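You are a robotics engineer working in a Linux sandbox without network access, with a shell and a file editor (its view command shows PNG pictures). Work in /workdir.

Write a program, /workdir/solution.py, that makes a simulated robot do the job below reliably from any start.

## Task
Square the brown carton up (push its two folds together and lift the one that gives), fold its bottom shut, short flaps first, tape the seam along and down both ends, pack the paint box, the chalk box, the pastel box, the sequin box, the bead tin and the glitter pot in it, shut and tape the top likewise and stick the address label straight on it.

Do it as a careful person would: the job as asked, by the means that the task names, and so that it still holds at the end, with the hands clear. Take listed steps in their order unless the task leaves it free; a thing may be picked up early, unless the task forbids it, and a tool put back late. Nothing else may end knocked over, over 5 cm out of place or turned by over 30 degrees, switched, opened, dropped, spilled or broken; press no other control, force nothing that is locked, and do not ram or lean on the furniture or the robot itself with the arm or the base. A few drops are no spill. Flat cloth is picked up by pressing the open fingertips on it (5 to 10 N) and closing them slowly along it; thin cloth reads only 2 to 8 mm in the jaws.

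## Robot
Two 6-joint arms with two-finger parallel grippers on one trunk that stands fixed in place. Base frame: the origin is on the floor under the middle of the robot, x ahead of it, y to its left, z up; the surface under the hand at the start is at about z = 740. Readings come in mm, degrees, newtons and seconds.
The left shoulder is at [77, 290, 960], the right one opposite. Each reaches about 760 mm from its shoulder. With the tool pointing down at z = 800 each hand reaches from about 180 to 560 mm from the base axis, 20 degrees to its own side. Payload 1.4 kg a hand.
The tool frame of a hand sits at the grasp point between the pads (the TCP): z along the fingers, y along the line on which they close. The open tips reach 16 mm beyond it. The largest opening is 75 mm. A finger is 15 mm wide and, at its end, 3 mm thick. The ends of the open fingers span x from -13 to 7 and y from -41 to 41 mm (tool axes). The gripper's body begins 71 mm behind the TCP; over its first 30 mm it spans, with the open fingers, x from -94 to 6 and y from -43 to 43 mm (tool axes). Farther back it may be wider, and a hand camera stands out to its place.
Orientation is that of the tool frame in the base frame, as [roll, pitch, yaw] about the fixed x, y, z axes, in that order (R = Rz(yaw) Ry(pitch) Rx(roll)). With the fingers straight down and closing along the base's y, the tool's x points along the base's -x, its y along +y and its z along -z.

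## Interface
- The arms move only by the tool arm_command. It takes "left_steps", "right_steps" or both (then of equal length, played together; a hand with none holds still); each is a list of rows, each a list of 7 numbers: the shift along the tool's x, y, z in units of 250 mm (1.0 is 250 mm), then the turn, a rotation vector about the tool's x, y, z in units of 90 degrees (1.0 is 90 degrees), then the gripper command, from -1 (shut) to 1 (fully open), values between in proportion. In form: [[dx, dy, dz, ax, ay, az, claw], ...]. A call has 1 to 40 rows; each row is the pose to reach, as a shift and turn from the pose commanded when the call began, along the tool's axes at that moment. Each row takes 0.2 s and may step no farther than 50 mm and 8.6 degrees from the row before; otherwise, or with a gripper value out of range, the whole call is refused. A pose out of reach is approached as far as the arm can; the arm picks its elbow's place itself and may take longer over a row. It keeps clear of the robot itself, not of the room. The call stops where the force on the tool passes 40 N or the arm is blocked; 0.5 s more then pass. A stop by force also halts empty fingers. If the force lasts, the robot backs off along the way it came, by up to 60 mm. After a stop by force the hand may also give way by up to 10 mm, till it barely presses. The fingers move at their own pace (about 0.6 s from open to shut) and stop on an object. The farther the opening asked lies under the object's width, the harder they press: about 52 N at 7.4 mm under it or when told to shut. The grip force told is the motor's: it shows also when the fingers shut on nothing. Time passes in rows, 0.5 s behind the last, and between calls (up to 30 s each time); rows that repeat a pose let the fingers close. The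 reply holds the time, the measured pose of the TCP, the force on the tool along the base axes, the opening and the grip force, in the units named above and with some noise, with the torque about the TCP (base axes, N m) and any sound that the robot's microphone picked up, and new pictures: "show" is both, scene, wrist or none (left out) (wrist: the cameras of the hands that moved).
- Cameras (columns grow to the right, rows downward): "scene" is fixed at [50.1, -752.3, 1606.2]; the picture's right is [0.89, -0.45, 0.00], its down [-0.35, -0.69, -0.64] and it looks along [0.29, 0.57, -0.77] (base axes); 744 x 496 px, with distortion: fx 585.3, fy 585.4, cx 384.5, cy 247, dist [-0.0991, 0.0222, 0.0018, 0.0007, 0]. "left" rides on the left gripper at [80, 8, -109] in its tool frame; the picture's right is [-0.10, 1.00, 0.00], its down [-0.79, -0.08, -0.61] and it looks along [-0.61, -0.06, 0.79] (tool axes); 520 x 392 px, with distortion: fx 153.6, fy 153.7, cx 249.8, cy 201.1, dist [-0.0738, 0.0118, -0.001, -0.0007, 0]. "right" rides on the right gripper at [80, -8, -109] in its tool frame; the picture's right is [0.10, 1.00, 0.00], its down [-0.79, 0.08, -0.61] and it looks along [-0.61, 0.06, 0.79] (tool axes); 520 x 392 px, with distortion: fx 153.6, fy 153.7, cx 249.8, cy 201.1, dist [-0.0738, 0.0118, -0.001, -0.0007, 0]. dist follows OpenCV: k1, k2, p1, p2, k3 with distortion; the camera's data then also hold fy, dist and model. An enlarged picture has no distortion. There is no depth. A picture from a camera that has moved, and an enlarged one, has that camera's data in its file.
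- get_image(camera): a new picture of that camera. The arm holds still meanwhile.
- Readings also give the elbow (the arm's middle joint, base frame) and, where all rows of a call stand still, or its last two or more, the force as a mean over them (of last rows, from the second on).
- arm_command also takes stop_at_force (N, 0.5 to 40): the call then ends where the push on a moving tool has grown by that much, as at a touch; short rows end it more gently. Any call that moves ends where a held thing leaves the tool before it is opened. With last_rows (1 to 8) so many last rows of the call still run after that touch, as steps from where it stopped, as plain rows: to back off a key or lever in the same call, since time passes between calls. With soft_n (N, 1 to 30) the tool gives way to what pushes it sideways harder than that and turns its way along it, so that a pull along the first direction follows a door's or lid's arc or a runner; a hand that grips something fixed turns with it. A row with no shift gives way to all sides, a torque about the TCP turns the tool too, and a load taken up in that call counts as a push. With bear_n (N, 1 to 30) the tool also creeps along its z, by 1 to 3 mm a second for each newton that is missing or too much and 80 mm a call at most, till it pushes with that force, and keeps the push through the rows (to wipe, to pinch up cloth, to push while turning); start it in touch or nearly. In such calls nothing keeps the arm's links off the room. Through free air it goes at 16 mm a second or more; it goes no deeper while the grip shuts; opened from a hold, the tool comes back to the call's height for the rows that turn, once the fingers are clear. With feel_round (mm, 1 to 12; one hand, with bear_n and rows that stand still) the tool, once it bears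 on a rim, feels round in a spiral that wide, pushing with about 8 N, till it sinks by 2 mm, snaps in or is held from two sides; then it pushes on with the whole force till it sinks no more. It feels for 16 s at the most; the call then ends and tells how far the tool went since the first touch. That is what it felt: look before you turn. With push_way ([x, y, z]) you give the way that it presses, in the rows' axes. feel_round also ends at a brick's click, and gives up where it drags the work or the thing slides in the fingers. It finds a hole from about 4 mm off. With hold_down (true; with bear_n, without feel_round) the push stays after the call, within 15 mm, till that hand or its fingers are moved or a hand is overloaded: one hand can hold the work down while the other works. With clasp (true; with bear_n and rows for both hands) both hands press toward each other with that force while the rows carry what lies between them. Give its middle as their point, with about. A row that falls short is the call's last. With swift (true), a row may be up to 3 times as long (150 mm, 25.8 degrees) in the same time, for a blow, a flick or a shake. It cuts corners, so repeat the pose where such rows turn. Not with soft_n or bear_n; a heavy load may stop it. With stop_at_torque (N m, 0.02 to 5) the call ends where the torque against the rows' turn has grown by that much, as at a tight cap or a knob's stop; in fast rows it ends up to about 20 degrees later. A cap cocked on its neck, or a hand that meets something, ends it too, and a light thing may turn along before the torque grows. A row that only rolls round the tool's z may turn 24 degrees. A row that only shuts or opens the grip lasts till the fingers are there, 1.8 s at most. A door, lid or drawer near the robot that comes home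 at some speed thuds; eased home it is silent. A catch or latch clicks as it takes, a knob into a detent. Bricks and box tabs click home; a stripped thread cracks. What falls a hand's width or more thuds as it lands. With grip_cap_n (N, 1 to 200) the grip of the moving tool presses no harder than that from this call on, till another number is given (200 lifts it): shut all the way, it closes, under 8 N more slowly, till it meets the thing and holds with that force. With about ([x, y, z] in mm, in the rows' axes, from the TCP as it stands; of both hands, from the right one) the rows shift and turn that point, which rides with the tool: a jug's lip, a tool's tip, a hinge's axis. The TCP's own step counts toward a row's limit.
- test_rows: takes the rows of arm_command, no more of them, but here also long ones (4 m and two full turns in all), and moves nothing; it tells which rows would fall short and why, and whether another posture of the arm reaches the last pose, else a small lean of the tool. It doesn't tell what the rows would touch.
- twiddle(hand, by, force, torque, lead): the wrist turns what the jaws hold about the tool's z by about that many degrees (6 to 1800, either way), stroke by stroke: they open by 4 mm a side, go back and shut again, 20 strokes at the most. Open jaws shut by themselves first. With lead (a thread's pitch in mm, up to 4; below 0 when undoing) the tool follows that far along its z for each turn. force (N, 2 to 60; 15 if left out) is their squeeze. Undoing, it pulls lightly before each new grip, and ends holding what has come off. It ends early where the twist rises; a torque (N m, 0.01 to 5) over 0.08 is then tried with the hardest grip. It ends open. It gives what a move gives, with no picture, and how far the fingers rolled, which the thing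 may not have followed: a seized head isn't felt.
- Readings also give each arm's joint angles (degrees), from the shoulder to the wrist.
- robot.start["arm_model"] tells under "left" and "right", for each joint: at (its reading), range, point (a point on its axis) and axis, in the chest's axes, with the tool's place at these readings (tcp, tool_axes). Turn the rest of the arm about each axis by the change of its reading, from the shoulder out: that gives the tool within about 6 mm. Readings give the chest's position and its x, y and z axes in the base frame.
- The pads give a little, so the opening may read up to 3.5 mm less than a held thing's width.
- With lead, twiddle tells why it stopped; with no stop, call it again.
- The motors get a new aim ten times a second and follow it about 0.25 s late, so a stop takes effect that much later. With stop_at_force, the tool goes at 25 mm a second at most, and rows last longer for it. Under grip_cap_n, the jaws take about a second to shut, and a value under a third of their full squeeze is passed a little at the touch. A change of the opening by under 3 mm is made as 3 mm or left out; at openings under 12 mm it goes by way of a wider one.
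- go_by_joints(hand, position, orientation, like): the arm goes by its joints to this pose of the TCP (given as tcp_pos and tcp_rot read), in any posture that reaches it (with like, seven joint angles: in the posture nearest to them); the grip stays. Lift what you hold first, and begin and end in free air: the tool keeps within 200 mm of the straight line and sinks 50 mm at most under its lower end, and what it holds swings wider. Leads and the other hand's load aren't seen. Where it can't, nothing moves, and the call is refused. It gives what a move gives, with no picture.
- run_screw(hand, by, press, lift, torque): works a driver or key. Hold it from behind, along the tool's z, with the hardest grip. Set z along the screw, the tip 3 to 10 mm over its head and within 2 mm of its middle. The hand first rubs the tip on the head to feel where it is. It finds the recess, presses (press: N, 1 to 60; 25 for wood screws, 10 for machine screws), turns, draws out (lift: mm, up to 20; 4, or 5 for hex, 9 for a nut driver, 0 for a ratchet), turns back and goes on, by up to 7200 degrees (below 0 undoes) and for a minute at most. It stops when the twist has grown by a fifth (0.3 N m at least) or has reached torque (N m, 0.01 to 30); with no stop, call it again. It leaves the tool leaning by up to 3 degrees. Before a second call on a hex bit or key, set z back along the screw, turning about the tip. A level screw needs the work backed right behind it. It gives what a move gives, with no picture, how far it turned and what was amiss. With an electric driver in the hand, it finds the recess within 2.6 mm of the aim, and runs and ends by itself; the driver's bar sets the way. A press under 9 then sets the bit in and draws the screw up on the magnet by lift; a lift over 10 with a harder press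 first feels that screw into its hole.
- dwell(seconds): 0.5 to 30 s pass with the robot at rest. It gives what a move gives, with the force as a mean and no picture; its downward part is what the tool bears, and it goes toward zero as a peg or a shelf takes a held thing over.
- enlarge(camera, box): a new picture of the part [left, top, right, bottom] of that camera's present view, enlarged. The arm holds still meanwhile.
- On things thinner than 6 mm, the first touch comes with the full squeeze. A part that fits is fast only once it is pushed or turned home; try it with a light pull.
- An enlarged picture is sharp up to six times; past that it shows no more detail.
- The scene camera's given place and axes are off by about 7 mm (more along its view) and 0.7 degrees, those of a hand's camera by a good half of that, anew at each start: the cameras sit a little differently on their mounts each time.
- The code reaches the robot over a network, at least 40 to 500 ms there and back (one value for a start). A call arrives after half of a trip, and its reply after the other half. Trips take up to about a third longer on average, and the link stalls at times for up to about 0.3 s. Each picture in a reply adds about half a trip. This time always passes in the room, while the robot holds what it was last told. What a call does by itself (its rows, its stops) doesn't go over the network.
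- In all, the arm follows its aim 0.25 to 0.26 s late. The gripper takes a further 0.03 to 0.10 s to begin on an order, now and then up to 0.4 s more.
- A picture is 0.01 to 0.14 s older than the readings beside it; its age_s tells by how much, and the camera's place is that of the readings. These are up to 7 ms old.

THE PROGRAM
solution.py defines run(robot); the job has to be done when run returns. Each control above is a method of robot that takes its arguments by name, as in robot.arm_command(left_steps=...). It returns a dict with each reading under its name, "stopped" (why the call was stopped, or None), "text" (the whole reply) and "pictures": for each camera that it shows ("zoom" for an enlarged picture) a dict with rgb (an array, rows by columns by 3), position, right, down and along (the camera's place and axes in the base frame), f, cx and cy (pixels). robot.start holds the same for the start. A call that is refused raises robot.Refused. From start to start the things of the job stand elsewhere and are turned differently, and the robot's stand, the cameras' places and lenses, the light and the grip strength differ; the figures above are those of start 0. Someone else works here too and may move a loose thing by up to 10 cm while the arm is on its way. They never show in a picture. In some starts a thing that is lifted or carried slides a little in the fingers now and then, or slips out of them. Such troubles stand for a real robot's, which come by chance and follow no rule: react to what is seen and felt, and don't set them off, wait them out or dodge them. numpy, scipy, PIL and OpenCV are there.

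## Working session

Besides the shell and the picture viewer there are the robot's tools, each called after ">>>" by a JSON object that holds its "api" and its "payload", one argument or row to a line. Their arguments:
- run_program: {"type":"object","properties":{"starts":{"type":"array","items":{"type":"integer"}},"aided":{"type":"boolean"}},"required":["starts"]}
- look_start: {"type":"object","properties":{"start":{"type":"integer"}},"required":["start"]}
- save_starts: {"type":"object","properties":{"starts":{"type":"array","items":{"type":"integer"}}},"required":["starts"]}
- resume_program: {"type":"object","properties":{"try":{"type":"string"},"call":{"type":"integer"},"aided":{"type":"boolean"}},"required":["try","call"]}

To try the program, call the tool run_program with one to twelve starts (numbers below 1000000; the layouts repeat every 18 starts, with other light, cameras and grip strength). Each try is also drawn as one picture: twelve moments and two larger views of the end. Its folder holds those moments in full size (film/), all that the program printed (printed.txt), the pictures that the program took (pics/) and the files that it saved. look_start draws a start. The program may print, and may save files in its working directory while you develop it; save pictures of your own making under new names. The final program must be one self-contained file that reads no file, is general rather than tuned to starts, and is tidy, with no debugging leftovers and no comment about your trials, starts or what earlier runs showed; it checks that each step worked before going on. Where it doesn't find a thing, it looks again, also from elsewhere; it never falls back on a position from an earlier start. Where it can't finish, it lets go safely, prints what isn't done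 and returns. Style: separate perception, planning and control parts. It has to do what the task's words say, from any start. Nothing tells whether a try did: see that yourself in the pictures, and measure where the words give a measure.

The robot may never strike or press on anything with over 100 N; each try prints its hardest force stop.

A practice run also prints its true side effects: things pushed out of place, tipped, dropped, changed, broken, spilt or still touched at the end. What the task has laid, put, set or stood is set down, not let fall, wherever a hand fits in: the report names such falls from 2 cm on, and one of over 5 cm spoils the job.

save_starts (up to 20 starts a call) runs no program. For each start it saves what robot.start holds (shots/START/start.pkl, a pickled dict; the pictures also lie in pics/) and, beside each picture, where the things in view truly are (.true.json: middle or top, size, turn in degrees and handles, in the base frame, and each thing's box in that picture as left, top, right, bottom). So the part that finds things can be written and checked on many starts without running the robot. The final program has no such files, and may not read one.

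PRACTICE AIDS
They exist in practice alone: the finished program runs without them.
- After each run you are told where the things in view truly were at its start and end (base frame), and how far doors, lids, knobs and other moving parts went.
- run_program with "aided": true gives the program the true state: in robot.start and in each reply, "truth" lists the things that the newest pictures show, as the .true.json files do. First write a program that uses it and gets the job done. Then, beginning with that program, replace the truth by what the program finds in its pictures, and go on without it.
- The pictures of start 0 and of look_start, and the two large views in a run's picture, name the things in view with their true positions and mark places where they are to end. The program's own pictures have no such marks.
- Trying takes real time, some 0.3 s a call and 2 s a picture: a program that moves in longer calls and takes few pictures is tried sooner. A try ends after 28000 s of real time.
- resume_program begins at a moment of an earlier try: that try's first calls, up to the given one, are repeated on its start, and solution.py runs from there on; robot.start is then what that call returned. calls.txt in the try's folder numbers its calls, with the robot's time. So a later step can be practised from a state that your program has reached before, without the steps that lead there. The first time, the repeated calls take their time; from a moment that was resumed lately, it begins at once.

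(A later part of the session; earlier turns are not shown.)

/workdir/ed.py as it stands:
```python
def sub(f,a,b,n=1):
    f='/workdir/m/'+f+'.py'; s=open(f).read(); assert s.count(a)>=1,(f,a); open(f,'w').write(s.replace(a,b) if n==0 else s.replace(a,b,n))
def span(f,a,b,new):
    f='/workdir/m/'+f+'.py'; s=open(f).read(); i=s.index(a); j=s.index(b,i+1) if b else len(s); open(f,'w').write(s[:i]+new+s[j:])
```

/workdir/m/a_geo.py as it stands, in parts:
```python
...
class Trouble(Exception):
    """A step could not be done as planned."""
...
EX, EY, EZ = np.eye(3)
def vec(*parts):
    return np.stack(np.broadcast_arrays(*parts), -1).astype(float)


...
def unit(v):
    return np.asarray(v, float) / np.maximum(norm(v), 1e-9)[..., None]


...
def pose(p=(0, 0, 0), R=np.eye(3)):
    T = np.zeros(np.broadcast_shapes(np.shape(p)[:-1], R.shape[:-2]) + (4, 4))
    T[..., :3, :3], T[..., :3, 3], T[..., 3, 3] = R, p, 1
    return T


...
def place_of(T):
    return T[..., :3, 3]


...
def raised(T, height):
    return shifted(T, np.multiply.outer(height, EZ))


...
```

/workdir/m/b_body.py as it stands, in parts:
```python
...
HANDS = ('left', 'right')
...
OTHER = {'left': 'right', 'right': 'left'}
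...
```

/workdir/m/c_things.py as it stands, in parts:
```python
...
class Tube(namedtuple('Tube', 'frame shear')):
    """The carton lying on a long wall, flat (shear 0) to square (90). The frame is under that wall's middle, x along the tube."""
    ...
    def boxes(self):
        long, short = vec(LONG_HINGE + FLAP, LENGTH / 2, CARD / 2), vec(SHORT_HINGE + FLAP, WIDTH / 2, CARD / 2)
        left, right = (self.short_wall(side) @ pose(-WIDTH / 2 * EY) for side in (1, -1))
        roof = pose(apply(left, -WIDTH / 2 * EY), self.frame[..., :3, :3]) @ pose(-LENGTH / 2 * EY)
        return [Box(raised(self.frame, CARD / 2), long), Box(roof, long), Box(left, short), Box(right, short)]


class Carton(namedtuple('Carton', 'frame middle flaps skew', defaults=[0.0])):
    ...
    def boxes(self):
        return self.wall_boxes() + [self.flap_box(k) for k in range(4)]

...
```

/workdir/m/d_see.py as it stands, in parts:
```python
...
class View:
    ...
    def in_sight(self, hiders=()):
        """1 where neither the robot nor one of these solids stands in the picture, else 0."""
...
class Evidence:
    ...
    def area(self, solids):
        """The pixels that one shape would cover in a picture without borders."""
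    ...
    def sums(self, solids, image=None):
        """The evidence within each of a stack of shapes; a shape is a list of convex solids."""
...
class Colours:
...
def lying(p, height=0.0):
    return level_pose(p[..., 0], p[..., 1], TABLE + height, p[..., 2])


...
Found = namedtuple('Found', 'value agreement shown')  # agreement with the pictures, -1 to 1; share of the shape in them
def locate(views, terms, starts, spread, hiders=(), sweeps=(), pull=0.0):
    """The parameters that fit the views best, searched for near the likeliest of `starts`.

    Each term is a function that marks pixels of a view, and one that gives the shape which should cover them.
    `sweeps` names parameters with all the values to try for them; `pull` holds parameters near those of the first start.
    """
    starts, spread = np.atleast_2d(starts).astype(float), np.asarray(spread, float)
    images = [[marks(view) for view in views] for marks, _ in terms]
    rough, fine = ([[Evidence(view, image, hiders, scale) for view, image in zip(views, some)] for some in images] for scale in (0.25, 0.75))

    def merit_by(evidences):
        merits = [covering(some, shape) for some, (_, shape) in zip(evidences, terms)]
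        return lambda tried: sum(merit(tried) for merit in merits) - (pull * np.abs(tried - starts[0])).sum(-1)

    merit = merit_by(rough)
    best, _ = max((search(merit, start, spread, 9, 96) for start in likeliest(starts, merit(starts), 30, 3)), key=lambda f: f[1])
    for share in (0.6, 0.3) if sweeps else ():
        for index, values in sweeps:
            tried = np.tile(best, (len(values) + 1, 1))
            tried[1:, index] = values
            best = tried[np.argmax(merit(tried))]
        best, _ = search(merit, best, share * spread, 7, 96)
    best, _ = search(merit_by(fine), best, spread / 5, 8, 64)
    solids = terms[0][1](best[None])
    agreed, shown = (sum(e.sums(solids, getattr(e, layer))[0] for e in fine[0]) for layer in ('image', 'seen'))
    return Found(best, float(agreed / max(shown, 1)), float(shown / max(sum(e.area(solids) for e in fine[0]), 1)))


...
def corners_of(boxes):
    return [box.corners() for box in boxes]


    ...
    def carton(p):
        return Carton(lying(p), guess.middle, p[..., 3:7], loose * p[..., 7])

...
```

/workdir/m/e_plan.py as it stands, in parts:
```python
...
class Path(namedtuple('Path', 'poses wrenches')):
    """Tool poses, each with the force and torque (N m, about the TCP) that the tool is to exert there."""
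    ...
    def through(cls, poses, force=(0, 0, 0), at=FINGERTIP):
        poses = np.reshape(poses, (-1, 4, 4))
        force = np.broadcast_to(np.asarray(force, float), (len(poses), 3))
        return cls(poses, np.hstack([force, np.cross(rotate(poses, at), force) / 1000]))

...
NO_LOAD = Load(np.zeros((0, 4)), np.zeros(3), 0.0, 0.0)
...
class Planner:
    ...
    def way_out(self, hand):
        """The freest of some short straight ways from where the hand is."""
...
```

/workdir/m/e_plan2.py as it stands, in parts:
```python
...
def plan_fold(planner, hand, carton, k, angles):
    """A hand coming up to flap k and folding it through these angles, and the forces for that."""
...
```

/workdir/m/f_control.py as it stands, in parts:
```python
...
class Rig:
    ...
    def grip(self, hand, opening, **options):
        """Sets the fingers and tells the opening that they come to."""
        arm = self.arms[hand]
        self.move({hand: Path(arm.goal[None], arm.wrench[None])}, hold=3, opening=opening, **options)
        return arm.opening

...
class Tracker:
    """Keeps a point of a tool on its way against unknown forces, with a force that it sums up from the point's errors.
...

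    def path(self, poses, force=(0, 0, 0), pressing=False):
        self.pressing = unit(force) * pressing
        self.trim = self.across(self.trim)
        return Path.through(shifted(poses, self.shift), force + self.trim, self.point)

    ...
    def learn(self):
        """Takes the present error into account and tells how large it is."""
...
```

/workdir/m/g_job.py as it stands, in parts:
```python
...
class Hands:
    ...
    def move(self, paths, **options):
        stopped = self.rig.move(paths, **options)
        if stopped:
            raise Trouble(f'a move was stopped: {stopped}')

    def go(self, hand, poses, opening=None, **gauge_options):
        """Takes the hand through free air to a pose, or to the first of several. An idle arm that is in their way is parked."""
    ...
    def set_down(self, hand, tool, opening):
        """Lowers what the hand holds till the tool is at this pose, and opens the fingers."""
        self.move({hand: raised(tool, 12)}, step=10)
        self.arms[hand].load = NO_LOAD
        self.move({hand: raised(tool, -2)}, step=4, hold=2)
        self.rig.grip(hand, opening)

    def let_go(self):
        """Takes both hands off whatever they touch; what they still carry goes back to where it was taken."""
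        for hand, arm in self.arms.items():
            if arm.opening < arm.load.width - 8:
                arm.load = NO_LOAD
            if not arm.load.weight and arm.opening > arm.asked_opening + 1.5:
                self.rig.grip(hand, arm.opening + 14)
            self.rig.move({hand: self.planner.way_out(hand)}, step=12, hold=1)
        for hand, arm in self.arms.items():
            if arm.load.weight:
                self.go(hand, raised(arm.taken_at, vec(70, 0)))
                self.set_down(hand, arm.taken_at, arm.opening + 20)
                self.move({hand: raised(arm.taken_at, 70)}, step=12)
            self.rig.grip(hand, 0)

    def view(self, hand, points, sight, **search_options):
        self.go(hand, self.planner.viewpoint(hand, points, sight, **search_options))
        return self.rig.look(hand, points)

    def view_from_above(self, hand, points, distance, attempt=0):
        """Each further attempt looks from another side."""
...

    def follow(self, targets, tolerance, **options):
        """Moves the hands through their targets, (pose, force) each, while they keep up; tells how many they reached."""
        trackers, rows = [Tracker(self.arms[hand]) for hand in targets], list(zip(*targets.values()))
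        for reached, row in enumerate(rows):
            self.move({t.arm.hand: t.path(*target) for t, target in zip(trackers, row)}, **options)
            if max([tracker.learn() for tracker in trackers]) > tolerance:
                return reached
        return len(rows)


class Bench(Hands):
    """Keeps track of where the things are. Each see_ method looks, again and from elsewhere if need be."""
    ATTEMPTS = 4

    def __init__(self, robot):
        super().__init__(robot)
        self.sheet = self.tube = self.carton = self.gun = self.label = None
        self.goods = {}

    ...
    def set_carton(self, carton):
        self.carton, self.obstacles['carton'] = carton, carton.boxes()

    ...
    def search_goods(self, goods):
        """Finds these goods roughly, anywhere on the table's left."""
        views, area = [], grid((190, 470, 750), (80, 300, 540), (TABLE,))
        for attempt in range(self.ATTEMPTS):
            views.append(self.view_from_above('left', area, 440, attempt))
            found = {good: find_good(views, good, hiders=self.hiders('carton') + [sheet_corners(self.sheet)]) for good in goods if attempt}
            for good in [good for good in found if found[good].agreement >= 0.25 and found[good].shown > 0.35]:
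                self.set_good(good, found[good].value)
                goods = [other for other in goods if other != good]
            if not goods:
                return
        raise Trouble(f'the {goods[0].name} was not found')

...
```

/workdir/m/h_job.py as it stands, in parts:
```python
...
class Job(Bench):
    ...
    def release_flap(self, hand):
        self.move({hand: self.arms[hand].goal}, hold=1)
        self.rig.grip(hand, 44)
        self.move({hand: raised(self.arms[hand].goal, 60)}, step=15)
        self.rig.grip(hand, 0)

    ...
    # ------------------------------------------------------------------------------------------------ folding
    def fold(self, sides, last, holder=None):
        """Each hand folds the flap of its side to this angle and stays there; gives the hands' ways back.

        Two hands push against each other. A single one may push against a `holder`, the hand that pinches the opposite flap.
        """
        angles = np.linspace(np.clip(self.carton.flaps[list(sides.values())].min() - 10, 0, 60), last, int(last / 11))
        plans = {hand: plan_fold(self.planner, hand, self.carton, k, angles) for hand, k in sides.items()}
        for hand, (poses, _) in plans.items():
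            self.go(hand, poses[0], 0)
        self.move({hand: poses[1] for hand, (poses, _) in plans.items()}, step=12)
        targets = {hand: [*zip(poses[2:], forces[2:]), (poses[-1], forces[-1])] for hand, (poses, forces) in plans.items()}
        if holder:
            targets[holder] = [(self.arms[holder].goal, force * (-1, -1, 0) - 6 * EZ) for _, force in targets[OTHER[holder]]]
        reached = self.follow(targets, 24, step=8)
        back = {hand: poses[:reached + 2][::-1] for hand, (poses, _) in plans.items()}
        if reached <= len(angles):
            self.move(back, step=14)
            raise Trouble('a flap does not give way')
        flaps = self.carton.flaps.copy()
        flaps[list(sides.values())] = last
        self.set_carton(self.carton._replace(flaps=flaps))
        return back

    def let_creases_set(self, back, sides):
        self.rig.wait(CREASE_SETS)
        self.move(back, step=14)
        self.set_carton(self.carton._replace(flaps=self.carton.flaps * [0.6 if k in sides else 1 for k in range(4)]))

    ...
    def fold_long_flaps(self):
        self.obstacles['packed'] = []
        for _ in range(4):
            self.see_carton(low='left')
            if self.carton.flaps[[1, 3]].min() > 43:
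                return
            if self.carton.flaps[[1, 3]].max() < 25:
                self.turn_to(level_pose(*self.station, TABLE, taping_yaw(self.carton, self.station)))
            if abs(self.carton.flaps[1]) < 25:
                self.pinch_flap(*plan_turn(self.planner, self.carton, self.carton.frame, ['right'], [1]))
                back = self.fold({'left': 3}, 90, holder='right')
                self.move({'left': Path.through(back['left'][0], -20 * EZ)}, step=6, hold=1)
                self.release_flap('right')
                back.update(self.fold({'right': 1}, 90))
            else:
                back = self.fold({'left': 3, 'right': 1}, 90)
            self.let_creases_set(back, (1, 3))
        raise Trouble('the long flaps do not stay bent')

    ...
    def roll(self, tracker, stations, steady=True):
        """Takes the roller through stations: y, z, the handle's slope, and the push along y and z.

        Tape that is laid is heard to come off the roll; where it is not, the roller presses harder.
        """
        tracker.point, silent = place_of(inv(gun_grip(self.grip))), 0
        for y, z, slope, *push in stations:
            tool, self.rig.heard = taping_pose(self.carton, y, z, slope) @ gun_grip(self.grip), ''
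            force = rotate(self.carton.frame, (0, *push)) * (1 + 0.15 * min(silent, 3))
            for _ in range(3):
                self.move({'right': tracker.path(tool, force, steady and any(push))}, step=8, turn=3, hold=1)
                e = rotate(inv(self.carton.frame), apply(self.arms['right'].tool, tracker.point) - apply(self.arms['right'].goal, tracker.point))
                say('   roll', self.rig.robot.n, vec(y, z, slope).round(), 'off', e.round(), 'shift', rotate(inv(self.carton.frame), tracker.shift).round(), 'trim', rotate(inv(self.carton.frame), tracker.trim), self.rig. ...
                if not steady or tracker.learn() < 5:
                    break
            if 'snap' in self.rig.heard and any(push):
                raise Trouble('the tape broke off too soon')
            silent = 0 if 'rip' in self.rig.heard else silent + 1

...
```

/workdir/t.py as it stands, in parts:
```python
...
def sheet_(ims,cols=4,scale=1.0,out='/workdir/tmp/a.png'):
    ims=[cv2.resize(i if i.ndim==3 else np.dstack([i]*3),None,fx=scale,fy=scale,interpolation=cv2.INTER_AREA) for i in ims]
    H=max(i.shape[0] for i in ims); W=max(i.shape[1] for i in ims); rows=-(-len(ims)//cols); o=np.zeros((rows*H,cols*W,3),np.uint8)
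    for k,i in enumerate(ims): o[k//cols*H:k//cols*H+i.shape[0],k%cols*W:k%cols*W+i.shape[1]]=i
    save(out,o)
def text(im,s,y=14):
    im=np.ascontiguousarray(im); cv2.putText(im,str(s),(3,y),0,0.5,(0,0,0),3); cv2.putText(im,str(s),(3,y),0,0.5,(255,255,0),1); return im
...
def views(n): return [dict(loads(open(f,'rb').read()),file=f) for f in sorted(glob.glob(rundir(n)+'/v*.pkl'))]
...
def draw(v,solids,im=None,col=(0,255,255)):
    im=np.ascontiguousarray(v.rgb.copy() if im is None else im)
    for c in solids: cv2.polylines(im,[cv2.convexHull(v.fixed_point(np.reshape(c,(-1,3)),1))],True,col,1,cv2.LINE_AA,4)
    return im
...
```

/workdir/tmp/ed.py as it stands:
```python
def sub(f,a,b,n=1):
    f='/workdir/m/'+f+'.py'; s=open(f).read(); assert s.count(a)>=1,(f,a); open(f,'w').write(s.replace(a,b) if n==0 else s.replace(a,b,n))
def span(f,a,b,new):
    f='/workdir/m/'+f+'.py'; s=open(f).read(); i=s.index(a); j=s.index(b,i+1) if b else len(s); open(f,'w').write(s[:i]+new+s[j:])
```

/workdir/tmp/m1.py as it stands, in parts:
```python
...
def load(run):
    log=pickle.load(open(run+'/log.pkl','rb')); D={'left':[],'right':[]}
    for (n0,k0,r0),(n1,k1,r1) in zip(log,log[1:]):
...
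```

```bash
cd /workdir && grep -l "fold the long" runs/*/dev.txt | tr '\n' ' '; echo; for r in 057 058 059; do echo "--- $r"; sed -n '/fold the long/,/tape the/p' runs/${r}_*/dev.txt | grep -v "fit" | sed 's/\. / /g; s/\.\]/]/g; s/  */ /g; s/\[ /[/g' | cut -c1-150 | grep "SEE\|TROU\|w \[[^0]\|w \[0 [^0]" | head -36; done
```

```text
runs/055_start4/dev.txt runs/057_start4/dev.txt runs/059_start4/dev.txt runs/065_start4/dev.txt runs/066_start2/dev.txt runs/068_start2/dev.txt runs/076_start2/dev.txt runs/076_start3/dev.txt runs/076_start5/dev.txt 
--- 057
 SEE 162 carton [349.8 -45.6 -61.5] [89 1 99 -5] | front [311.0, 31.0, 876.0] yaw -152.0 tilt 90 mid [353 -44.5 876 ] yaw -62.4 bb:-2 fb:-1 lb:96 lw:9
 SEE 173 carton [392.7 -56.9 57.6] [103 1 90 -4] | front [440.0, 19.0, 876.0] yaw 147.0 tilt 90 mid [394 -54.5 876 ] yaw -123.1 bb:-1 bt:-1 fb:-1 lb:9
 mv 178 l [434 7 993] err [2 2 -2] 0d F [-5 4 -1] w [-2 -3 -1] o 0.0
 mv 178 r [353 -120 992] err [-0 -1 -2] 0d F [-6 -4 -3] w [2 3 -1] o 0.0
 mv 179 l [433 -0 987] err [8 6 -2] 1d F [10 4 2] w [-2 -3 -1] o 0.0
 mv 179 r [358 -110 985] err [-3 -2 -4] 1d F [-6 -5 -0] w [2 3 -2] o 0.0
 mv 180 l [423 -13 980] err [5 4 -1] 1d F [3 4 3] w [-3 -4 -2] o 0.0
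 mv 180 r [364 -99 978] err [-3 -2 -3] 1d F [-5 -6 1] w [2 3 -3] o 0.0
 mv 181 l [417 -22 973] err [4 3 2] 1d F [1 4 4] w [-3 -4 -3] o 0.0
 mv 181 r [370 -90 970] err [-3 -1 -1] 1d F [0 -4 6] w [2 3 -4] o 0.0
 mv 182 l [411 -31 961] err [2 1 2] 1d F [5 4 4] w [-2 -3 -4] o 0.0
 mv 182 r [374 -83 958] err [-2 -1 -1] 0d F [-4 -4 3] w [2 3 -5] o 0.0
 mv 183 l [407 -37 946] err [0 -2 1] 1d F [1 2 6] w [-2 -3 -5] o 0.0
 mv 183 r [378 -78 945] err [-2 0 -1] 1d F [-2 -3 6] w [2 2 -6] o 0.0
 mv 184 l [405 -39 933] err [-0 -2 1] 1d F [1 3 5] w [-1 -2 -6] o 0.0
 mv 184 r [379 -77 933] err [-1 0 1] 1d F [-2 -2 5] w [1 1 -6] o 0.0
 mv 185 l [405 -38 933] err [-0 -2 1] 1d F [1 4 4] w [-1 -1 -6] o 0.0
 mv 185 r [379 -77 933] err [-1 0 1] 1d F [-3 -2 5] w [2 1 -6] o 0.0
 SEE 193 carton [392.3 -56.1 56.7] [102 65 90 55] | front [439.0, 18.0, 876.0] yaw 147.0 tilt 90 mid [393 -56 876] yaw -123.3 bb:50 bt:-0 fb:50 ft:0 l
--- 058
--- 059
 SEE 162 carton [349.2 -45.2 -61.5] [92 -1 99 -5] | front [311.0, 31.0, 876.0] yaw -152.0 tilt 90 mid [353 -44.5 876 ] yaw -62.4 bb:-2 fb:-1 lb:96 lw:
 SEE 173 carton [398.5 -56.2 45.4] [100 -2 92 0] | front [457.0, 8.0, 876.0] yaw 135.0 tilt 90 mid [397 -55 876] yaw -134.7 bb:-1 fb:-1 lb:96 lw:91 rb
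 SEE 191 carton [398 -54.8 45.3] [100 64 92 58] | front [457.0, 9.0, 876.0] yaw 135.0 tilt 90 mid [397 -54 876] yaw -135.0 bb:51 fb:52 lb:96 lw:91 rb:
```

```bash
cd /workdir && for r in 065_start4 066_start2; do echo "--- $r"; sed -n '/fold the long/,/tape the/p' runs/${r}/dev.txt | grep -v "fit" | sed 's/\. / /g; s/\.\]/]/g; s/  */ /g; s/\[ /[/g' | cut -c1-170 | grep "==\|SEE\|TROU\|!\|w \[[^0]\|w \[0 [^0]" | head -24; done; ls runs/066_start2 | grep -v "^v" | tr '\n' ' '; grep -n "def plan_station" -B2 -A22 m/e_plan2.py; grep -n "def taping_yaw" -A8 m/e_plan2.py
```

```text
--- 065_start4
== 15 fold the long top flaps call 583 t 1253 real 83
 SEE 587 carton [396.8 -54.1 -27.1] [90 0 91 0] | front [475.0, -97.0, 792.0] yaw -117.0 tilt 90 mid [398.5 -56 792 ] yaw -27.2 bt:-1 ft:1 lt:93 lw:91 rb:92 rt:95
 SEE 599 carton [404.7 -46.5 23.2] [90 0 89 0] | front [486.0, -13.0, 792.0] yaw -66.0 tilt 90 mid [406 -47.5 792 ] yaw 24.2 bt:-0 ft:1 lb:91 lt:92 lw:91 rt:94
 SEE 617 carton [436.9 -33.1 28.2] [90 59 89 51] | front [516.0, 6.0, 792.0] yaw -61.0 tilt 90 mid [439 -34 792] yaw 28.5 bb:90 bt:37 ft:46 lt:92 lw:91 rt:94
== 16 tape the top call 617 t 1338 real 157
--- 066_start2
== 5 fold the long bottom flaps call 161 t 474 real 387
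 SEE 167 carton [422.5 -46.7 -6.5] [93 0 89 0] | front [334.0, -40.0, 876.0] yaw -97.0 tilt 90 mid [421 -47 876] yaw -6.6 bb:-2 fb:-1 lb:92 lt:1 lw:92 rb:92
 SEE 171 carton [423.6 -45.3 -5.8] [96 0 90 0] | front [334.0, -40.0, 876.0] yaw -97.0 tilt 90 mid [421 -47 876] yaw -6.6 bb:-2 fb:-1 lb:92 lw:92 rb:92
 SEE 184 carton [431.5 -55.4 45.7] [97 0 91 0] | front [369.0, -117.0, 876.0] yaw -44.0 tilt 90 mid [431 -56.5 876 ] yaw 46.2 bb:-1 fb:-0 lb:92 lt:1 lw:88 rb:92
 TROUBLE 188 the fingers missed the flap 3 ['attempt:1909', 'fold_long_flaps:2114', 'pinch_flap:2043']
 SEE 198 carton [438.6 -54.2 44.5] [97 0 92 0] | front [375.0, -112.0, 876.0] yaw -45.0 tilt 90 mid [438.5 -52.5 876 ] yaw 44.7 bb:-1 fb:-1 lb:91 lt:1 lw:88 rb:92
 SEE 202 carton [437.9 -54.6 44.8] [101 0 94 0] | front [375.0, -112.0, 876.0] yaw -45.0 tilt 90 mid [438.5 -52.5 876 ] yaw 44.7 bb:-1 fb:-1 lb:91 lw:88 rb:92
 TROUBLE 206 the fingers missed the flap 3 ['attempt:1909', 'fold_long_flaps:2114', 'pinch_flap:2043']
 SEE 216 carton [440.8 -52.7 44.4] [99 0 93 0] | front [377.0, -110.0, 876.0] yaw -45.0 tilt 90 mid [440.5 -50.5 876 ] yaw 44.7 bb:-1 fb:-1 lb:91 lt:1 lw:88 rb:92
 SEE 220 carton [440.4 -50.1 45.3] [95 0 93 0] | front [377.0, -110.0, 876.0] yaw -45.0 tilt 90 mid [440.5 -50.5 876 ] yaw 44.7 bb:-1 fb:-1 lb:91 lw:88 rb:92
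 TROUBLE 224 the fingers missed the flap 3 ['attempt:1909', 'fold_long_flaps:2114', 'pinch_flap:2043']
 SEE 234 carton [443.9 -50.7 44 ] [96 0 95 0] | front [380.0, -107.0, 876.0] yaw -45.0 tilt 90 mid [443.5 -48 876 ] yaw 44.5 bb:-1 fb:-1 lb:91 lt:1 lw:88 rb:92
 SEE 238 carton [443.6 -48 43.9] [98 0 99 0] | front [380.0, -107.0, 876.0] yaw -45.0 tilt 90 mid [443.5 -48 876 ] yaw 44.5 bb:-1 fb:-1 lb:91 lw:88 rb:92
 SEE 251 carton [432.9 -46.9 46.3] [98 0 98 0] | front [370.0, -108.0, 876.0] yaw -44.0 tilt 90 mid [432.5 -48 876 ] yaw 46.5 bb:-1 fb:-0 lb:91 lt:1 lw:88 rb:92
 TROUBLE 255 the fingers missed the flap 3 ['attempt:1909', 'fold_long_flaps:2114', 'pinch_flap:2043']
== end call 259 t 703 real 564 views 63
calls.txt dev.txt film film.png log.pkl pics printed.txt solution.py states.pkl 359-
360-# ------------------------------------------------------------------------------------------------- places to work at
361:def plan_station(planner, sheet):
362-    """Where the carton is to stand while it is worked on."""
363-    places = vec(min(sheet[0, 3] - 148, 425), np.arange(-120, -39, 10), TABLE + 10)
364-    goods = [box for good in GOODS for box in planner.obstacles[good.name]]
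365-    free = np.minimum(clearance(places[:, None], goods), 185) + 0.5 * np.minimum(clearance(places[:, None], planner.obstacles['gun']), 300)
366-    return places[np.argmax(free - 0.1 * np.abs(places[:, 1] + 100)), :2]
367-
368-
369-def packing_place(station, sheet):
370-    """The station, or a place nearer to the robot, where the left hand reaches upright into the carton."""
371-    x, y, _ = shoulder('left')
372-    return vec(np.clip(x + np.sqrt(485 ** 2 - (y - station[1]) ** 2), sheet[0, 3] - 330, station[0]), station[1])
373-
374-
375-def plan_staging(planner, good):
376-    """A free place near the left arm for a good that lies too far away to be taken upright."""
377-    places = np.array([(x, y, TABLE + 10) for x in range(330, 520, 20) for y in range(130, 400, 20)], float)
378-    free = clearance(places[:, None], [box for name, some in planner.obstacles.items() if name != good.name for box in some])
379-    place = places[np.argmax(np.minimum(free, 110) - 0.1 * norm(places[:, :2] - (430, 270)))]
380-    return level_pose(*place[:2], TABLE, 0)
381-
382-
219:def taping_yaw(carton, station):
220-    """How the carton has to stand for the gun to pass between the left arm and the robot's trunk."""
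221-    return 47.0 if carton.middle == ON_FLAPS else float(np.interp(station[0], (390, 425), (32, 39)))
222-
223-
224-def plan_gun_grasp(planner, gun, grip):
225-    """The easiest grip near this one for the lying gun, and the margin that it leaves."""
226-    def build(p):
227-        return raised(gun @ gun_grip(grip + p * (0, 0, 1, 0))[:, None], vec(70, 0))
```

```bash
cd /workdir && cat m/e_plan.py && sed -n '/^class Lens/,/^def covering/p' m/d_see.py
```

```text
# ====================================================================================================== planning
class Path(namedtuple('Path', 'poses wrenches')):
    """Tool poses, each with the force and torque (N m, about the TCP) that the tool is to exert there."""

    @classmethod
    def through(cls, poses, force=(0, 0, 0), at=FINGERTIP):
        poses = np.reshape(poses, (-1, 4, 4))
        force = np.broadcast_to(np.asarray(force, float), (len(poses), 3))
        return cls(poses, np.hstack([force, np.cross(rotate(poses, at), force) / 1000]))

    def then(self, other):
        return Path(np.concatenate([self.poses, other.poses]), np.concatenate([self.wrenches, other.wrenches]))

    def part(self, first, last=None):
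        return Path(self.poses[first:last], self.wrenches[first:last])

    def divided(self, counts):
        """The same path with each leg cut into so many steps."""
        legs = [(k, np.arange(1, n + 1) / n) for k, n in enumerate(counts)]
        poses = [between(*self.poses[k:k + 2], share) for k, share in legs]
        wrenches = [self.wrenches[k] + np.outer(share, self.wrenches[k + 1] - self.wrenches[k]) for k, share in legs]
        return self.part(0, 1).then(Path(np.concatenate(poses), np.concatenate(wrenches)))


Load = namedtuple('Load', 'balls centre weight width')  # what a hand holds, in its tool frame
NO_LOAD = Load(np.zeros((0, 4)), np.zeros(3), 0.0, 0.0)


class Gauge:
    """Measures how far an arm stays from the things, from the robot and from the other arm, less an allowance."""

    def __init__(self, hand, carried, boxes, other, touching):
        self.hand, self.carried, self.boxes, self.other = hand, carried, boxes, other
        self.first = TIP_BALLS if touching else 0

    def __call__(self, q):
        centres, radii = arm_balls(self.hand, q, self.carried)
        near = centres[..., self.first:, :]
        padded = radii[self.first:] + np.minimum(0.04 * norm(near - centres[..., :1, :]), 12)
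        low, high = near.reshape(-1, 3).min(0), near.reshape(-1, 3).max(0)
        free = near[..., 2] - TABLE
        for box in self.boxes:
            corners = box.corners().reshape(-1, 3)
            if np.all(corners.min(0) < high + 80) and np.all(corners.max(0) > low - 80):
                free = np.minimum(free, box.distance(near))
        for box in TRUNK_BOXES:
            free[..., :-UPPER_ARM_BALLS] = np.minimum(free[..., :-UPPER_ARM_BALLS], box.distance(near[..., :-UPPER_ARM_BALLS, :]) - 12)
        free = (free - padded).min(-1)
        n = len(self.carried)
        own = self.apart((centres[..., :n, :], radii[:n]), (centres[..., n + 2:, :], radii[n + 2:]))
        free = np.minimum(free, own - 8)
        return free if self.other is None else np.minimum(free, self.from_other(q))

    def from_other(self, q):
        return self.apart(arm_balls(self.hand, q, self.carried), self.other) - 20

    @staticmethod
    def apart(some, others):
        (a, ra), (b, rb) = some, others
        squares = (a * a).sum(-1)[..., :, None] + (b * b).sum(-1)[..., None, :] - 2 * a @ np.swapaxes(b, -1, -2)
        return (np.sqrt(np.maximum(squares, 0)) - ra[:, None] - rb).min((-1, -2))


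class Planner:
    """Finds tool poses, and ways between them, that the arms reach without touching anything."""
    ROOM = 4.0  # degrees to be left to the joints' ends

    def __init__(self, arms):
        self.arms, self.obstacles = arms, {}

    def gauge(self, hand, opening=None, touching=False, without=(), boxes=(), other=True):
        """`other`: the other arm as it stands (True), not at all (None), or at all of given tool poses."""
        arm, second = self.arms[hand], self.arms[OTHER[hand]]
        if other is not None:
            poses = second.goal[None] if other is True else other
            centres, radii = arm_balls(second.hand, inverse(second.hand, poses)[0], second.balls())
            other = centres.reshape(-1, 3), np.tile(radii, len(poses))
        boxes = list(boxes) + [box for name, some in self.obstacles.items() if name not in without for box in some]
        return Gauge(hand, arm.balls(opening, loaded=not touching), boxes, other, touching)

    def choose(self, gauge, build, centre, spread, cost=None, rounds=5):
        """The parameters near `centre` whose poses, build(parameters)[:, waypoint], are easiest; and the margin left."""
        centre, spread = np.asarray(centre, float), np.asarray(spread, float)

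        def margins(tried):
            poses = build(tried)
            q, room = inverse(gauge.hand, poses)
            return room.min(-1) - self.ROOM, gauge(q).min(-1), poses

        def merit(tried):
            room, free, poses = margins(tried)
            ease = sum(4 * np.minimum(m, 0) + 6 * np.tanh(np.maximum(m, 0) / 8) for m in (room, free))
            return ease - (((tried - centre) / spread) ** 2).sum(-1) - (cost(poses) if cost else 0)

        best, _ = search(merit, centre, spread, rounds)
        return best, min(float(m[0]) for m in margins(best[None])[:2])

    def solve(self, gauge, build, centre, spread, what, cost=None, least=-3.0):
        """The easiest parameters and their poses; raises Trouble if even they leave too little room."""
        for widen in (1, 2):
            best, margin = self.choose(gauge, build, centre, widen * np.asarray(spread, float), cost, 3 + widen * len(centre) // 2)
            if margin >= least:
                return best, build(best[None])[0]
        raise Trouble(f'the {gauge.hand} arm has no room to {what}')

    def viewpoint(self, hand, points, sight, spread=(20, 10, 40, 50), gauge=None):
        """A tool pose from which the camera sees these points; `sight` is heading, downward pitch, distance and roll."""
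        gauge = gauge or self.gauge(hand)
        middle = (points.min(0) + points.max(0)) / 2

        def build(p):
            axes = tool_axes(p[:, [0, 1, 3]])
            return pose(middle - p[:, 2:3] * axes[..., 2], axes @ rot(EY, p[:, 4]))[:, None] @ pose(-eye_of(hand))

        def hidden(poses):
            T = poses[:, 0]
            rays = apply_each(inv(T), points) - eye_of(hand)
            outside = (np.abs(heading(rays[..., [2, 0]]) + 38) > 49) | (np.abs(heading(rays[..., [2, 1]])) > 50)
            blocked = covered(rays, gauge.carried[:-CAMERA_BALLS, :3] - eye_of(hand), gauge.carried[:-CAMERA_BALLS, 3])
            sight_lines = points + np.linspace(0.1, 0.7, 7)[:, None, None, None] * (apply(T, eye_of(hand))[:, None] - points)
            blocked |= (TRUNK_BOXES[0].distance(sight_lines.reshape(-1, 3)).reshape(sight_lines.shape[:3]) < 5).any(0)
            if gauge.other is not None:
                blocked |= covered(rays, apply_each(inv(T), gauge.other[0]) - eye_of(hand), gauge.other[1])
            return 30 * (outside | blocked).mean(-1)

        best, margin = self.choose(gauge, build, (*sight, 8), (*spread, 10), hidden)
        if margin < -2:
            raise Trouble('no place to look from')
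        return build(best[None])[0, 0]

    def route(self, hand, goal, gauge=None):
        """Tool poses that lead from where the hand is to `goal`, straight in the joints or by way of two postures; or None."""
        gauge = gauge or self.gauge(hand)
        ends = np.stack([self.arms[hand].goal, goal])
        q_ends, rooms = inverse(hand, ends)
        free_ends, random = gauge(q_ends), np.random.default_rng(1)
        share = np.linspace(0, 1, 11)[1:, None]
        for attempt in range(10):
            if attempt == 0:
                vias = between_postures(q_ends, vec(1, 2)[None] / 3)
            else:
                back = ends @ pose(-EZ * random.uniform(0, 30 * attempt, (50, 2, 1)))
                moved = shifted(back, random.normal(0, 12 * attempt, (50, 2, 3)) + EZ * random.uniform(0, 60 + 30 * attempt, (50, 2, 1)))
                vias = inverse(hand, moved)[0]
                vias += (vias[:, ::-1] - vias) * random.uniform(0, 0.6, (50, 2, 6)) * (random.random((50, 2, 1)) < 0.5)
                vias = np.clip(vias, JOINT_RANGE[:, 0] + 8, JOINT_RANGE[:, 1] - 8)
            stops = np.concatenate([np.broadcast_to(q_ends[0], vias[:, :1].shape), vias, np.broadcast_to(q_ends[1], vias[:, :1].shape)], 1)
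            q = (stops[:, :-1, None] + share * np.diff(stops, axis=1)[:, :, None]).reshape(len(stops), -1, 6)
            distances, angles = gap(forward(hand, q)[..., None, :, :], ends)
            wanted = 32 - 2 * attempt
            needed = np.minimum(wanted, (free_ends - 1.5 + wanted / 130 * (distances + angles)).min(-1))
            good = np.all((gauge(q) >= needed) & (joint_room(q) >= min(self.ROOM, *rooms) - 1), -1)
            if good.any():
                lengths = np.abs(np.diff(stops, axis=1) * (2, 2, 2, 1, 1, 0.5)).max(-1).sum(-1)
                return forward(hand, paced(hand, stops[np.argmin(np.where(good, lengths, np.inf))]))
        return None

    def way_out(self, hand):
        """The freest of some short straight ways from where the hand is."""
        tool = self.arms[hand].tool
        level = vec(cos(np.arange(0, 360, 60)), sin(np.arange(0, 360, 60)), 0)
        directions = unit(np.vstack([EZ, -tool[:3, 2], EZ - tool[:3, 2], level + EZ, level + 0.2 * EZ]))
        ways = shifted(tool, directions[:, None] * vec(15, 35, 70)[:, None])
        q, room = inverse(hand, ways)
        free = np.minimum(self.gauge(hand)(q), 25) + 3 * np.minimum(room, 0)
        return ways[np.argmax(free.sum(-1) + 10 * directions[:, 2])]


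def covered(rays, centres, radii):
    """Which of the rays from the origin meet a ball before their end."""
    along = unit(rays) @ np.swapaxes(centres, -1, -2)
    inside = (centres * centres).sum(-1)[..., None, :] - along ** 2 < radii ** 2
    return np.any(inside & (along > 0) & (along < norm(rays)[..., None]), -1)


def between_postures(q, share):
    return q[0] + share[..., None] * (q[1] - q[0])


def paced(hand, stops, step=32.0, turn=6.5):
    """Postures along the straight lines between these, a row apart."""
    q = np.concatenate([between_postures(stops[k:k + 2], np.linspace(0, 1, 30)) for k in range(len(stops) - 1)])
    poses = forward(hand, q)
    distances, angles = gap(poses[:-1], poses[1:])
    rows = np.r_[0, np.cumsum(np.maximum(distances / step, angles / turn) + 1e-6)]
    marks = np.linspace(0, rows[-1], int(rows[-1]) + 2)[1:]
    return np.stack([np.interp(marks, rows, joint) for joint in q.T], -1)


class Lens:
    """A hand camera's mount and optics, and the tint that white has in it."""

    def __init__(self, picture, tool):
        self.mount, self.matrix = inv(tool) @ camera_pose(picture), camera_matrix(picture)
        self.distortion = np.asarray(picture.get('dist', np.zeros(5)), float)
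        self.size, self.white = np.array(np.shape(picture['rgb'])[1::-1], float), np.zeros(2)

    def box_around(self, points):
        """The part of the picture that holds these points of the tool frame."""
        rays = apply_each(inv(self.mount), points)
        rays = np.clip(rays / np.maximum(rays[:, 2:], 1), -2, 2) * (1, 1, 0) + EZ
        pixels = cv2.projectPoints(rays, np.zeros(3), np.zeros(3), self.matrix, self.distortion)[0][:, 0]
        half = self.size / 2 * np.clip((np.ptp(pixels, axis=0) / self.size).max(), 1 / 6, 1)
        middle = np.clip((pixels.min(0) + pixels.max(0)) / 2, half, self.size - half)
        return [int(round(v)) for v in (*(middle - half), *(middle + half))]


class View:
    """An enlarged picture with its camera's true pose. `screens` are balls around the robot's parts that may hide things."""

    def __init__(self, picture, hand, lens, calibration, screens):
        self.rgb, self.matrix, self.hand = np.asarray(picture['rgb'], np.uint8), camera_matrix(picture), hand
        self.mount, self.white, self.screens = lens.mount, lens.white, screens
        self.q = inverse(hand, camera_pose(picture) @ inv(lens.mount))[0]
        self.sag = Calibration.sag(hand, self.q)
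        self.pose = calibration.tool(hand, self.q, self.sag) @ calibration.mounts[hand] @ self.mount

    def project(self, points, camera=None):
        camera = self.pose if camera is None else camera
        local = (points - place_of(camera)) @ camera[:3, :3]
        return local[..., :2] / np.maximum(local[..., 2:], 5) * self.matrix.diagonal()[:2] + self.matrix[:2, 2]

    def on_plane(self, pixels, plane, camera=None):
        """Where the rays of these pixels meet the x-y plane of a frame."""
        camera = self.pose if camera is None else camera
        xy = (np.asarray(pixels, float) - self.matrix[:2, 2]) / self.matrix.diagonal()[:2]
        rays, normal = rotate(camera, vec(xy[..., 0], xy[..., 1], 1)), plane[:3, 2]
        return place_of(camera) + rays * ((place_of(plane) - place_of(camera)) @ normal / (rays @ normal))[..., None]

    def flattened(self, image, plane, low, high, step=1.0):
        """The image as it lies on the x-y plane of a frame; columns go along x."""
        x, y = np.meshgrid(np.arange(low[0], high[0], step), np.arange(low[1], high[1], step))
        pixels = self.project(apply(plane, vec(x, y, 0))).astype(np.float32)
        return cv2.remap(image, pixels, None, cv2.INTER_LINEAR)

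    def paint(self, canvas, solids, value, scale=1.0):
        """Fills the outlines of convex solids, each given by its corners."""
        for corners in solids:
            fill(canvas, self.fixed_point(corners, scale), value)
        return canvas

    def fixed_point(self, points, scale):
        return np.clip(((self.project(points) + 0.5) * scale - 0.5) * 16, -1e5, 1e5).round().astype(np.int32)

    def in_sight(self, hiders=()):
        """1 where neither the robot nor one of these solids stands in the picture, else 0."""
        plate = apply_each(TRUNK_BOXES[0].frame, LATTICE * (TRUNK_BOXES[0].half + 4))
        local = apply_each(inv(self.pose), plate)
        balls = [centre + radius * BALL for centres, radii in self.screens for centre, radius in zip(centres, radii + 2)]
        ahead = [solid for solid in balls + list(hiders) if (apply_each(inv(self.pose), solid)[:, 2] > 5).all()]
        ahead += [part for part in [plate[local[:, 2] > 0.2 * norm(local)]] if len(part)]
        return self.paint(np.ones(self.rgb.shape[:2], np.float32), ahead, 0)


LATTICE = np.array(list(itertools.product(np.linspace(-1, 1, 13), np.linspace(-1, 1, 35), (-1, 1))))
BALL = unit(np.array([p for p in itertools.product((-1, 0, 1), repeat=3) if any(p)], float))


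def fill(canvas, pixels, value):
    cv2.fillConvexPoly(canvas, cv2.convexHull(pixels), value, shift=4)


def blurred(image, sigma):
    return cv2.GaussianBlur(image, (0, 0), sigma)


class Evidence:
    """A picture's say on where a thing is: above 0 in pixels that look like it, below in those that do not."""

    def __init__(self, view, image, hiders=(), scale=0.5):
        self.view, self.scale, seen = view, scale, view.in_sight(hiders)
        self.image, self.seen = (cv2.resize(layer, None, fx=scale, fy=scale, interpolation=cv2.INTER_AREA)
                                 for layer in (image.astype(np.float32) * seen, seen))

    def area(self, solids):
        """The pixels that one shape would cover in a picture without borders."""
        pixels = [self.view.fixed_point(corners[0], 0.25) for corners in solids]
        low = np.concatenate(pixels).min(0)
        canvas = np.zeros(np.minimum((np.concatenate(pixels).max(0) - low)[::-1] // 16 + 2, 1500), np.uint8)
        for outline in pixels:
            fill(canvas, outline - low, 1)
        return 16.0 * np.count_nonzero(canvas)

    def sums(self, solids, image=None):
        """The evidence within each of a stack of shapes; a shape is a list of convex solids."""
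        image = (self.image if image is None else image).ravel()
        pixels = [self.view.fixed_point(corners, self.scale) for corners in solids]
        canvas, sums = np.zeros_like(self.image), []
        for shape in zip(*pixels):
            canvas.fill(0)
            for outline in shape:
                fill(canvas, outline, 1)
            sums.append(canvas.ravel() @ image)
        return np.array(sums) / self.scale ** 2


def covering(evidences, shape):
```

```bash
cd /workdir && cat t.py | head -50; ./py - <<'E'
from t import *
vs=views((76,0))
vs=[v for v in vs if v['tag']=='1'][:8] if isinstance(vs,list) else vs
print(type(vs),len(vs))
E
```

```text
# dev helpers on top of the real modules
import glob, json, pickle, sys, os, time
for _f in sorted(glob.glob('/workdir/m/[a-z]_*.py')): exec(compile(open(_f).read(),_f,'exec'))
np.set_printoptions(precision=1,suppress=True,linewidth=170)
def save(n,rgb): cv2.imwrite(n,rgb[:,:,::-1] if rgb.ndim==3 else rgb)
def sheet_(ims,cols=4,scale=1.0,out='/workdir/tmp/a.png'):
    ims=[cv2.resize(i if i.ndim==3 else np.dstack([i]*3),None,fx=scale,fy=scale,interpolation=cv2.INTER_AREA) for i in ims]
    H=max(i.shape[0] for i in ims); W=max(i.shape[1] for i in ims); rows=-(-len(ims)//cols); o=np.zeros((rows*H,cols*W,3),np.uint8)
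    for k,i in enumerate(ims): o[k//cols*H:k//cols*H+i.shape[0],k%cols*W:k%cols*W+i.shape[1]]=i
    save(out,o)
def text(im,s,y=14):
    im=np.ascontiguousarray(im); cv2.putText(im,str(s),(3,y),0,0.5,(0,0,0),3); cv2.putText(im,str(s),(3,y),0,0.5,(255,255,0),1); return im
def rundir(n=None): return sorted(glob.glob('/workdir/runs/*'))[-1] if n is None else glob.glob('/workdir/runs/%03d_start%s'%(n if isinstance(n,tuple) else (n,'*')))[0]
import io
def loads(b):
    class U(pickle.Unpickler):
        def persistent_load(self,n): return None if n=='#robot' else globals()[n]
    return U(io.BytesIO(b)).load()
def views(n): return [dict(loads(open(f,'rb').read()),file=f) for f in sorted(glob.glob(rundir(n)+'/v*.pkl'))]
def state(n,k): return loads(pickle.load(open(rundir(n)+'/states.pkl','rb'))[str(k)][1])
def draw(v,solids,im=None,col=(0,255,255)):
    im=np.ascontiguousarray(v.rgb.copy() if im is None else im)
    for c in solids: cv2.polylines(im,[cv2.convexHull(v.fixed_point(np.reshape(c,(-1,3)),1))],True,col,1,cv2.LINE_AA,4)
    return im
def grey(e): return np.dstack([np.clip(e*127+128,0,255).astype(np.uint8)]*3)
<class 'list'> 8
```

```bash
cd /workdir && ./py - <<'E'
from t import *
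vs=[v for v in views((76,0)) if v['tag']=='1'][:6]
tb=Tube(lying(vec(255,-105,1)),2)
ims=[]
for d in vs:
    v=d['view']; m=v.in_sight()
    im=(v.rgb*(0.45+0.55*m[...,None])).astype(np.uint8)
    ims.append(text(draw(v,corners_of(tb.boxes()),im),'%s %s'%(v.hand,place_of(v.pose).round())))
sheet_(ims,3,0.8)
E
```

```text
(no output)
```

View /workdir/tmp/a.png

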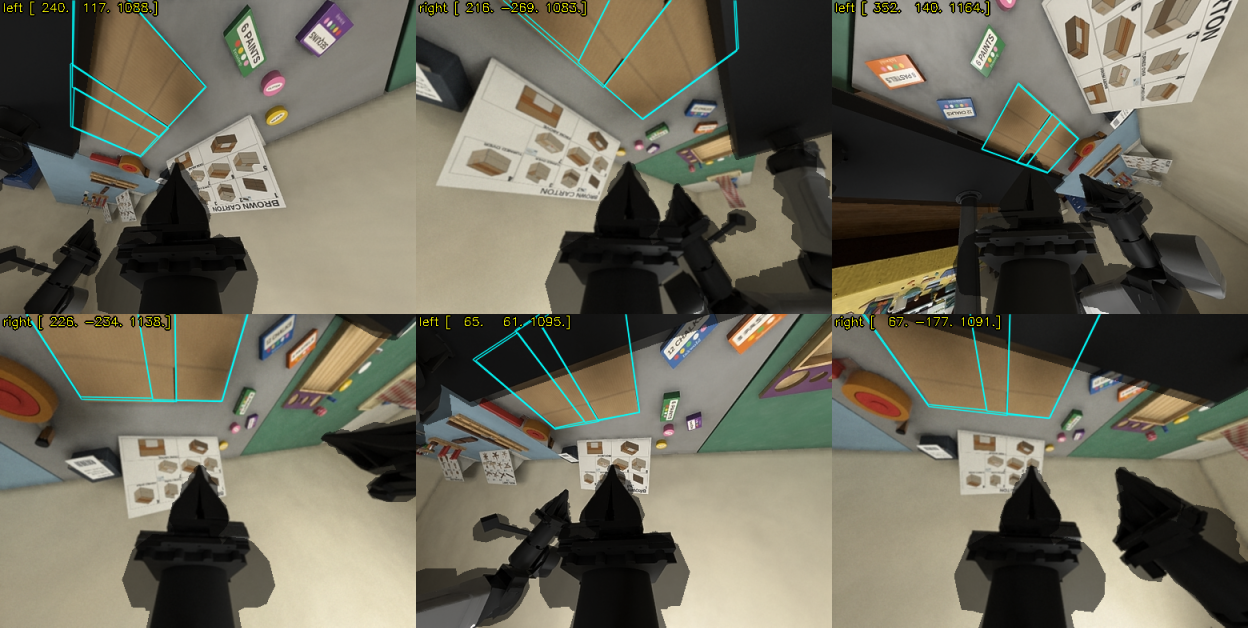

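```bash
cd /workdir && ./py - <<'E'
from ed import *
sub('d_see','''    agreed, shown = (sum(e.sums(solids, getattr(e, layer))[0] for e in fine[0]) for layer in ('image', 'seen'))
    return Found(best, float(agreed / max(shown, 1)), float(shown / max(sum(e.area(solids) for e in fine[0]), 1)))''',
'''    agreed, shown, whole = np.transpose([(e.sums(solids)[0], e.sums(solids, e.seen)[0], e.area(solids)) for e in fine[0]])
    return Found(best, float(agreed.sum() / max(shown.sum(), 1)), float(np.max(shown / np.maximum(whole, 1))))''')
sub('g_job',"found[good].shown > 0.35]","found[good].shown > 0.6]")
span('g_job',"    def follow(self","class Bench",'''    def follow(self, targets, tolerance, **options):
        """Moves the hands through their targets (see Tracker.path), letting them catch up at each; tells how many they reached."""
        trackers, rows = [Tracker(self.arms[hand], gain=0.7) for hand in targets], list(zip(*targets.values()))
        for reached, row in enumerate(rows):
            for _ in range(5):
                self.move({t.arm.hand: t.path(*target) for t, target in zip(trackers, row)}, **options)
                error = max([tracker.learn() for tracker in trackers])
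                if error < 5:
                    break
            if error > tolerance:
                return reached
        return len(rows)


''')
span('g_job',"    def let_go(self):","    def view(self, hand",'''    def let_go(self):
        """Takes both hands off whatever they touch; what they still carry goes back to where it was taken."""
        for hand, arm in self.arms.items():
            if arm.opening < arm.load.width - 8:
                arm.load = NO_LOAD
            if arm.load.weight or arm.opening < min(arm.asked_opening + 1.5, 1.5):
                self.rig.move({hand: self.planner.way_out(hand)}, step=12, hold=1)
            else:
                self.rig.move({hand: arm.tool}, hold=1)
                self.rig.grip(hand, max(arm.opening + 14, 30))
                self.rig.move({hand: arm.tool @ pose(-45 * EZ)}, step=12)
                self.rig.move({hand: self.planner.way_out(hand)}, step=12, hold=1)
        for hand, arm in self.arms.items():
            if arm.load.weight:
                self.go(hand, raised(arm.taken_at, vec(70, 0)))
                self.set_down(hand, arm.taken_at, arm.opening + 20)
                self.move({hand: raised(arm.taken_at, 70)}, step=12)
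            self.rig.grip(hand, 0)

''')
span('h_job',"    def fold(self, sides","    def let_creases_set",'''    def fold(self, sides, last, brace=0.0):
        """Each hand folds the flap of its side to this angle and stays there; gives the hands' ways back.

        Two hands push against each other. A single one pushes against the other hand, which bears down with the force `brace`.
        """
        angles = np.linspace(np.clip(self.carton.flaps[list(sides.values())].min() - 10, 0, 60), last, int(last / 11))
        plans = {hand: plan_fold(self.planner, hand, self.carton, k, angles) for hand, k in sides.items()}
        for hand, (poses, _) in plans.items():
            self.go(hand, poses[0], 0)
        self.move({hand: poses[1] for hand, (poses, _) in plans.items()}, step=12)
        targets = {hand: list(zip(poses[2:], forces[2:])) for hand, (poses, forces) in plans.items()}
        for hand in set(HANDS) - set(sides):
            targets[hand] = [(self.arms[hand].goal, force * (-1, -1, 0) - brace * EZ, True) for _, force in targets[OTHER[hand]]]
        reached = self.follow(targets, 12, step=8, hold=1)
        back = {hand: poses[:reached + 2][::-1] for hand, (poses, _) in plans.items()}
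        if reached < len(angles):
            self.move(back, step=14)
            raise Trouble('a flap does not give way')
        flaps = self.carton.flaps.copy()
        flaps[list(sides.values())] = last
        self.set_carton(self.carton._replace(flaps=flaps))
        return back

''')
sub('h_job',"""                back = self.fold({'left': 3}, 90, holder='right')
                self.move({'left': Path.through(back['left'][0], -20 * EZ)}, step=6, hold=1)
                self.release_flap('right')
                back.update(self.fold({'right': 1}, 90))""","""                back = self.fold({'left': 3}, 90, brace=4)
                self.move({'left': Path.through(back['left'][0], -14 * EZ), 'right': self.arms['right'].tool}, step=6, hold=1)
                self.release_flap('right')
                back.update(self.fold({'right': 1}, 90, brace=14))""")
E
grep -n "Found = " -B1 -A2 m/*.py; R=76.2:5 U=7 ./mk
```

```text
m/d_see.py-312-
m/d_see.py:313:Found = namedtuple('Found', 'value agreement shown')  # agreement with the pictures, -1 to 1; share of the shape in them
m/d_see.py-314-
m/d_see.py-315-
resume 076_start2 143
01:25:12
```

```bash
cd /workdir && ./py - <<'E'
from ed import *
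sub('f_control','''    def path(self, poses, force=(0, 0, 0), pressing=False):
        self.pressing = unit(force) * pressing
''','''    def path(self, poses, force, pressing=(0, 0, 0)):
        """`pressing` is the direction in which the point presses on a surface, if it does."""
        self.pressing = unit(vec(*pressing))
''')
sub('h_job',"tracker.path(tool, force, steady and any(push))","tracker.path(tool, force, force * steady)")
sub('h_job',"- brace * EZ, True)","- brace * EZ, -EZ)")
E
grep -n "^def unit" -A4 m/a_geo.py; R=76.2:5 U=7 ./mk
```

```text
33:def unit(v):
34-    return np.asarray(v, float) / np.maximum(norm(v), 1e-9)[..., None]
35-
36-
37-def capped(v, length):
resume 076_start2 143
01:25:22
```

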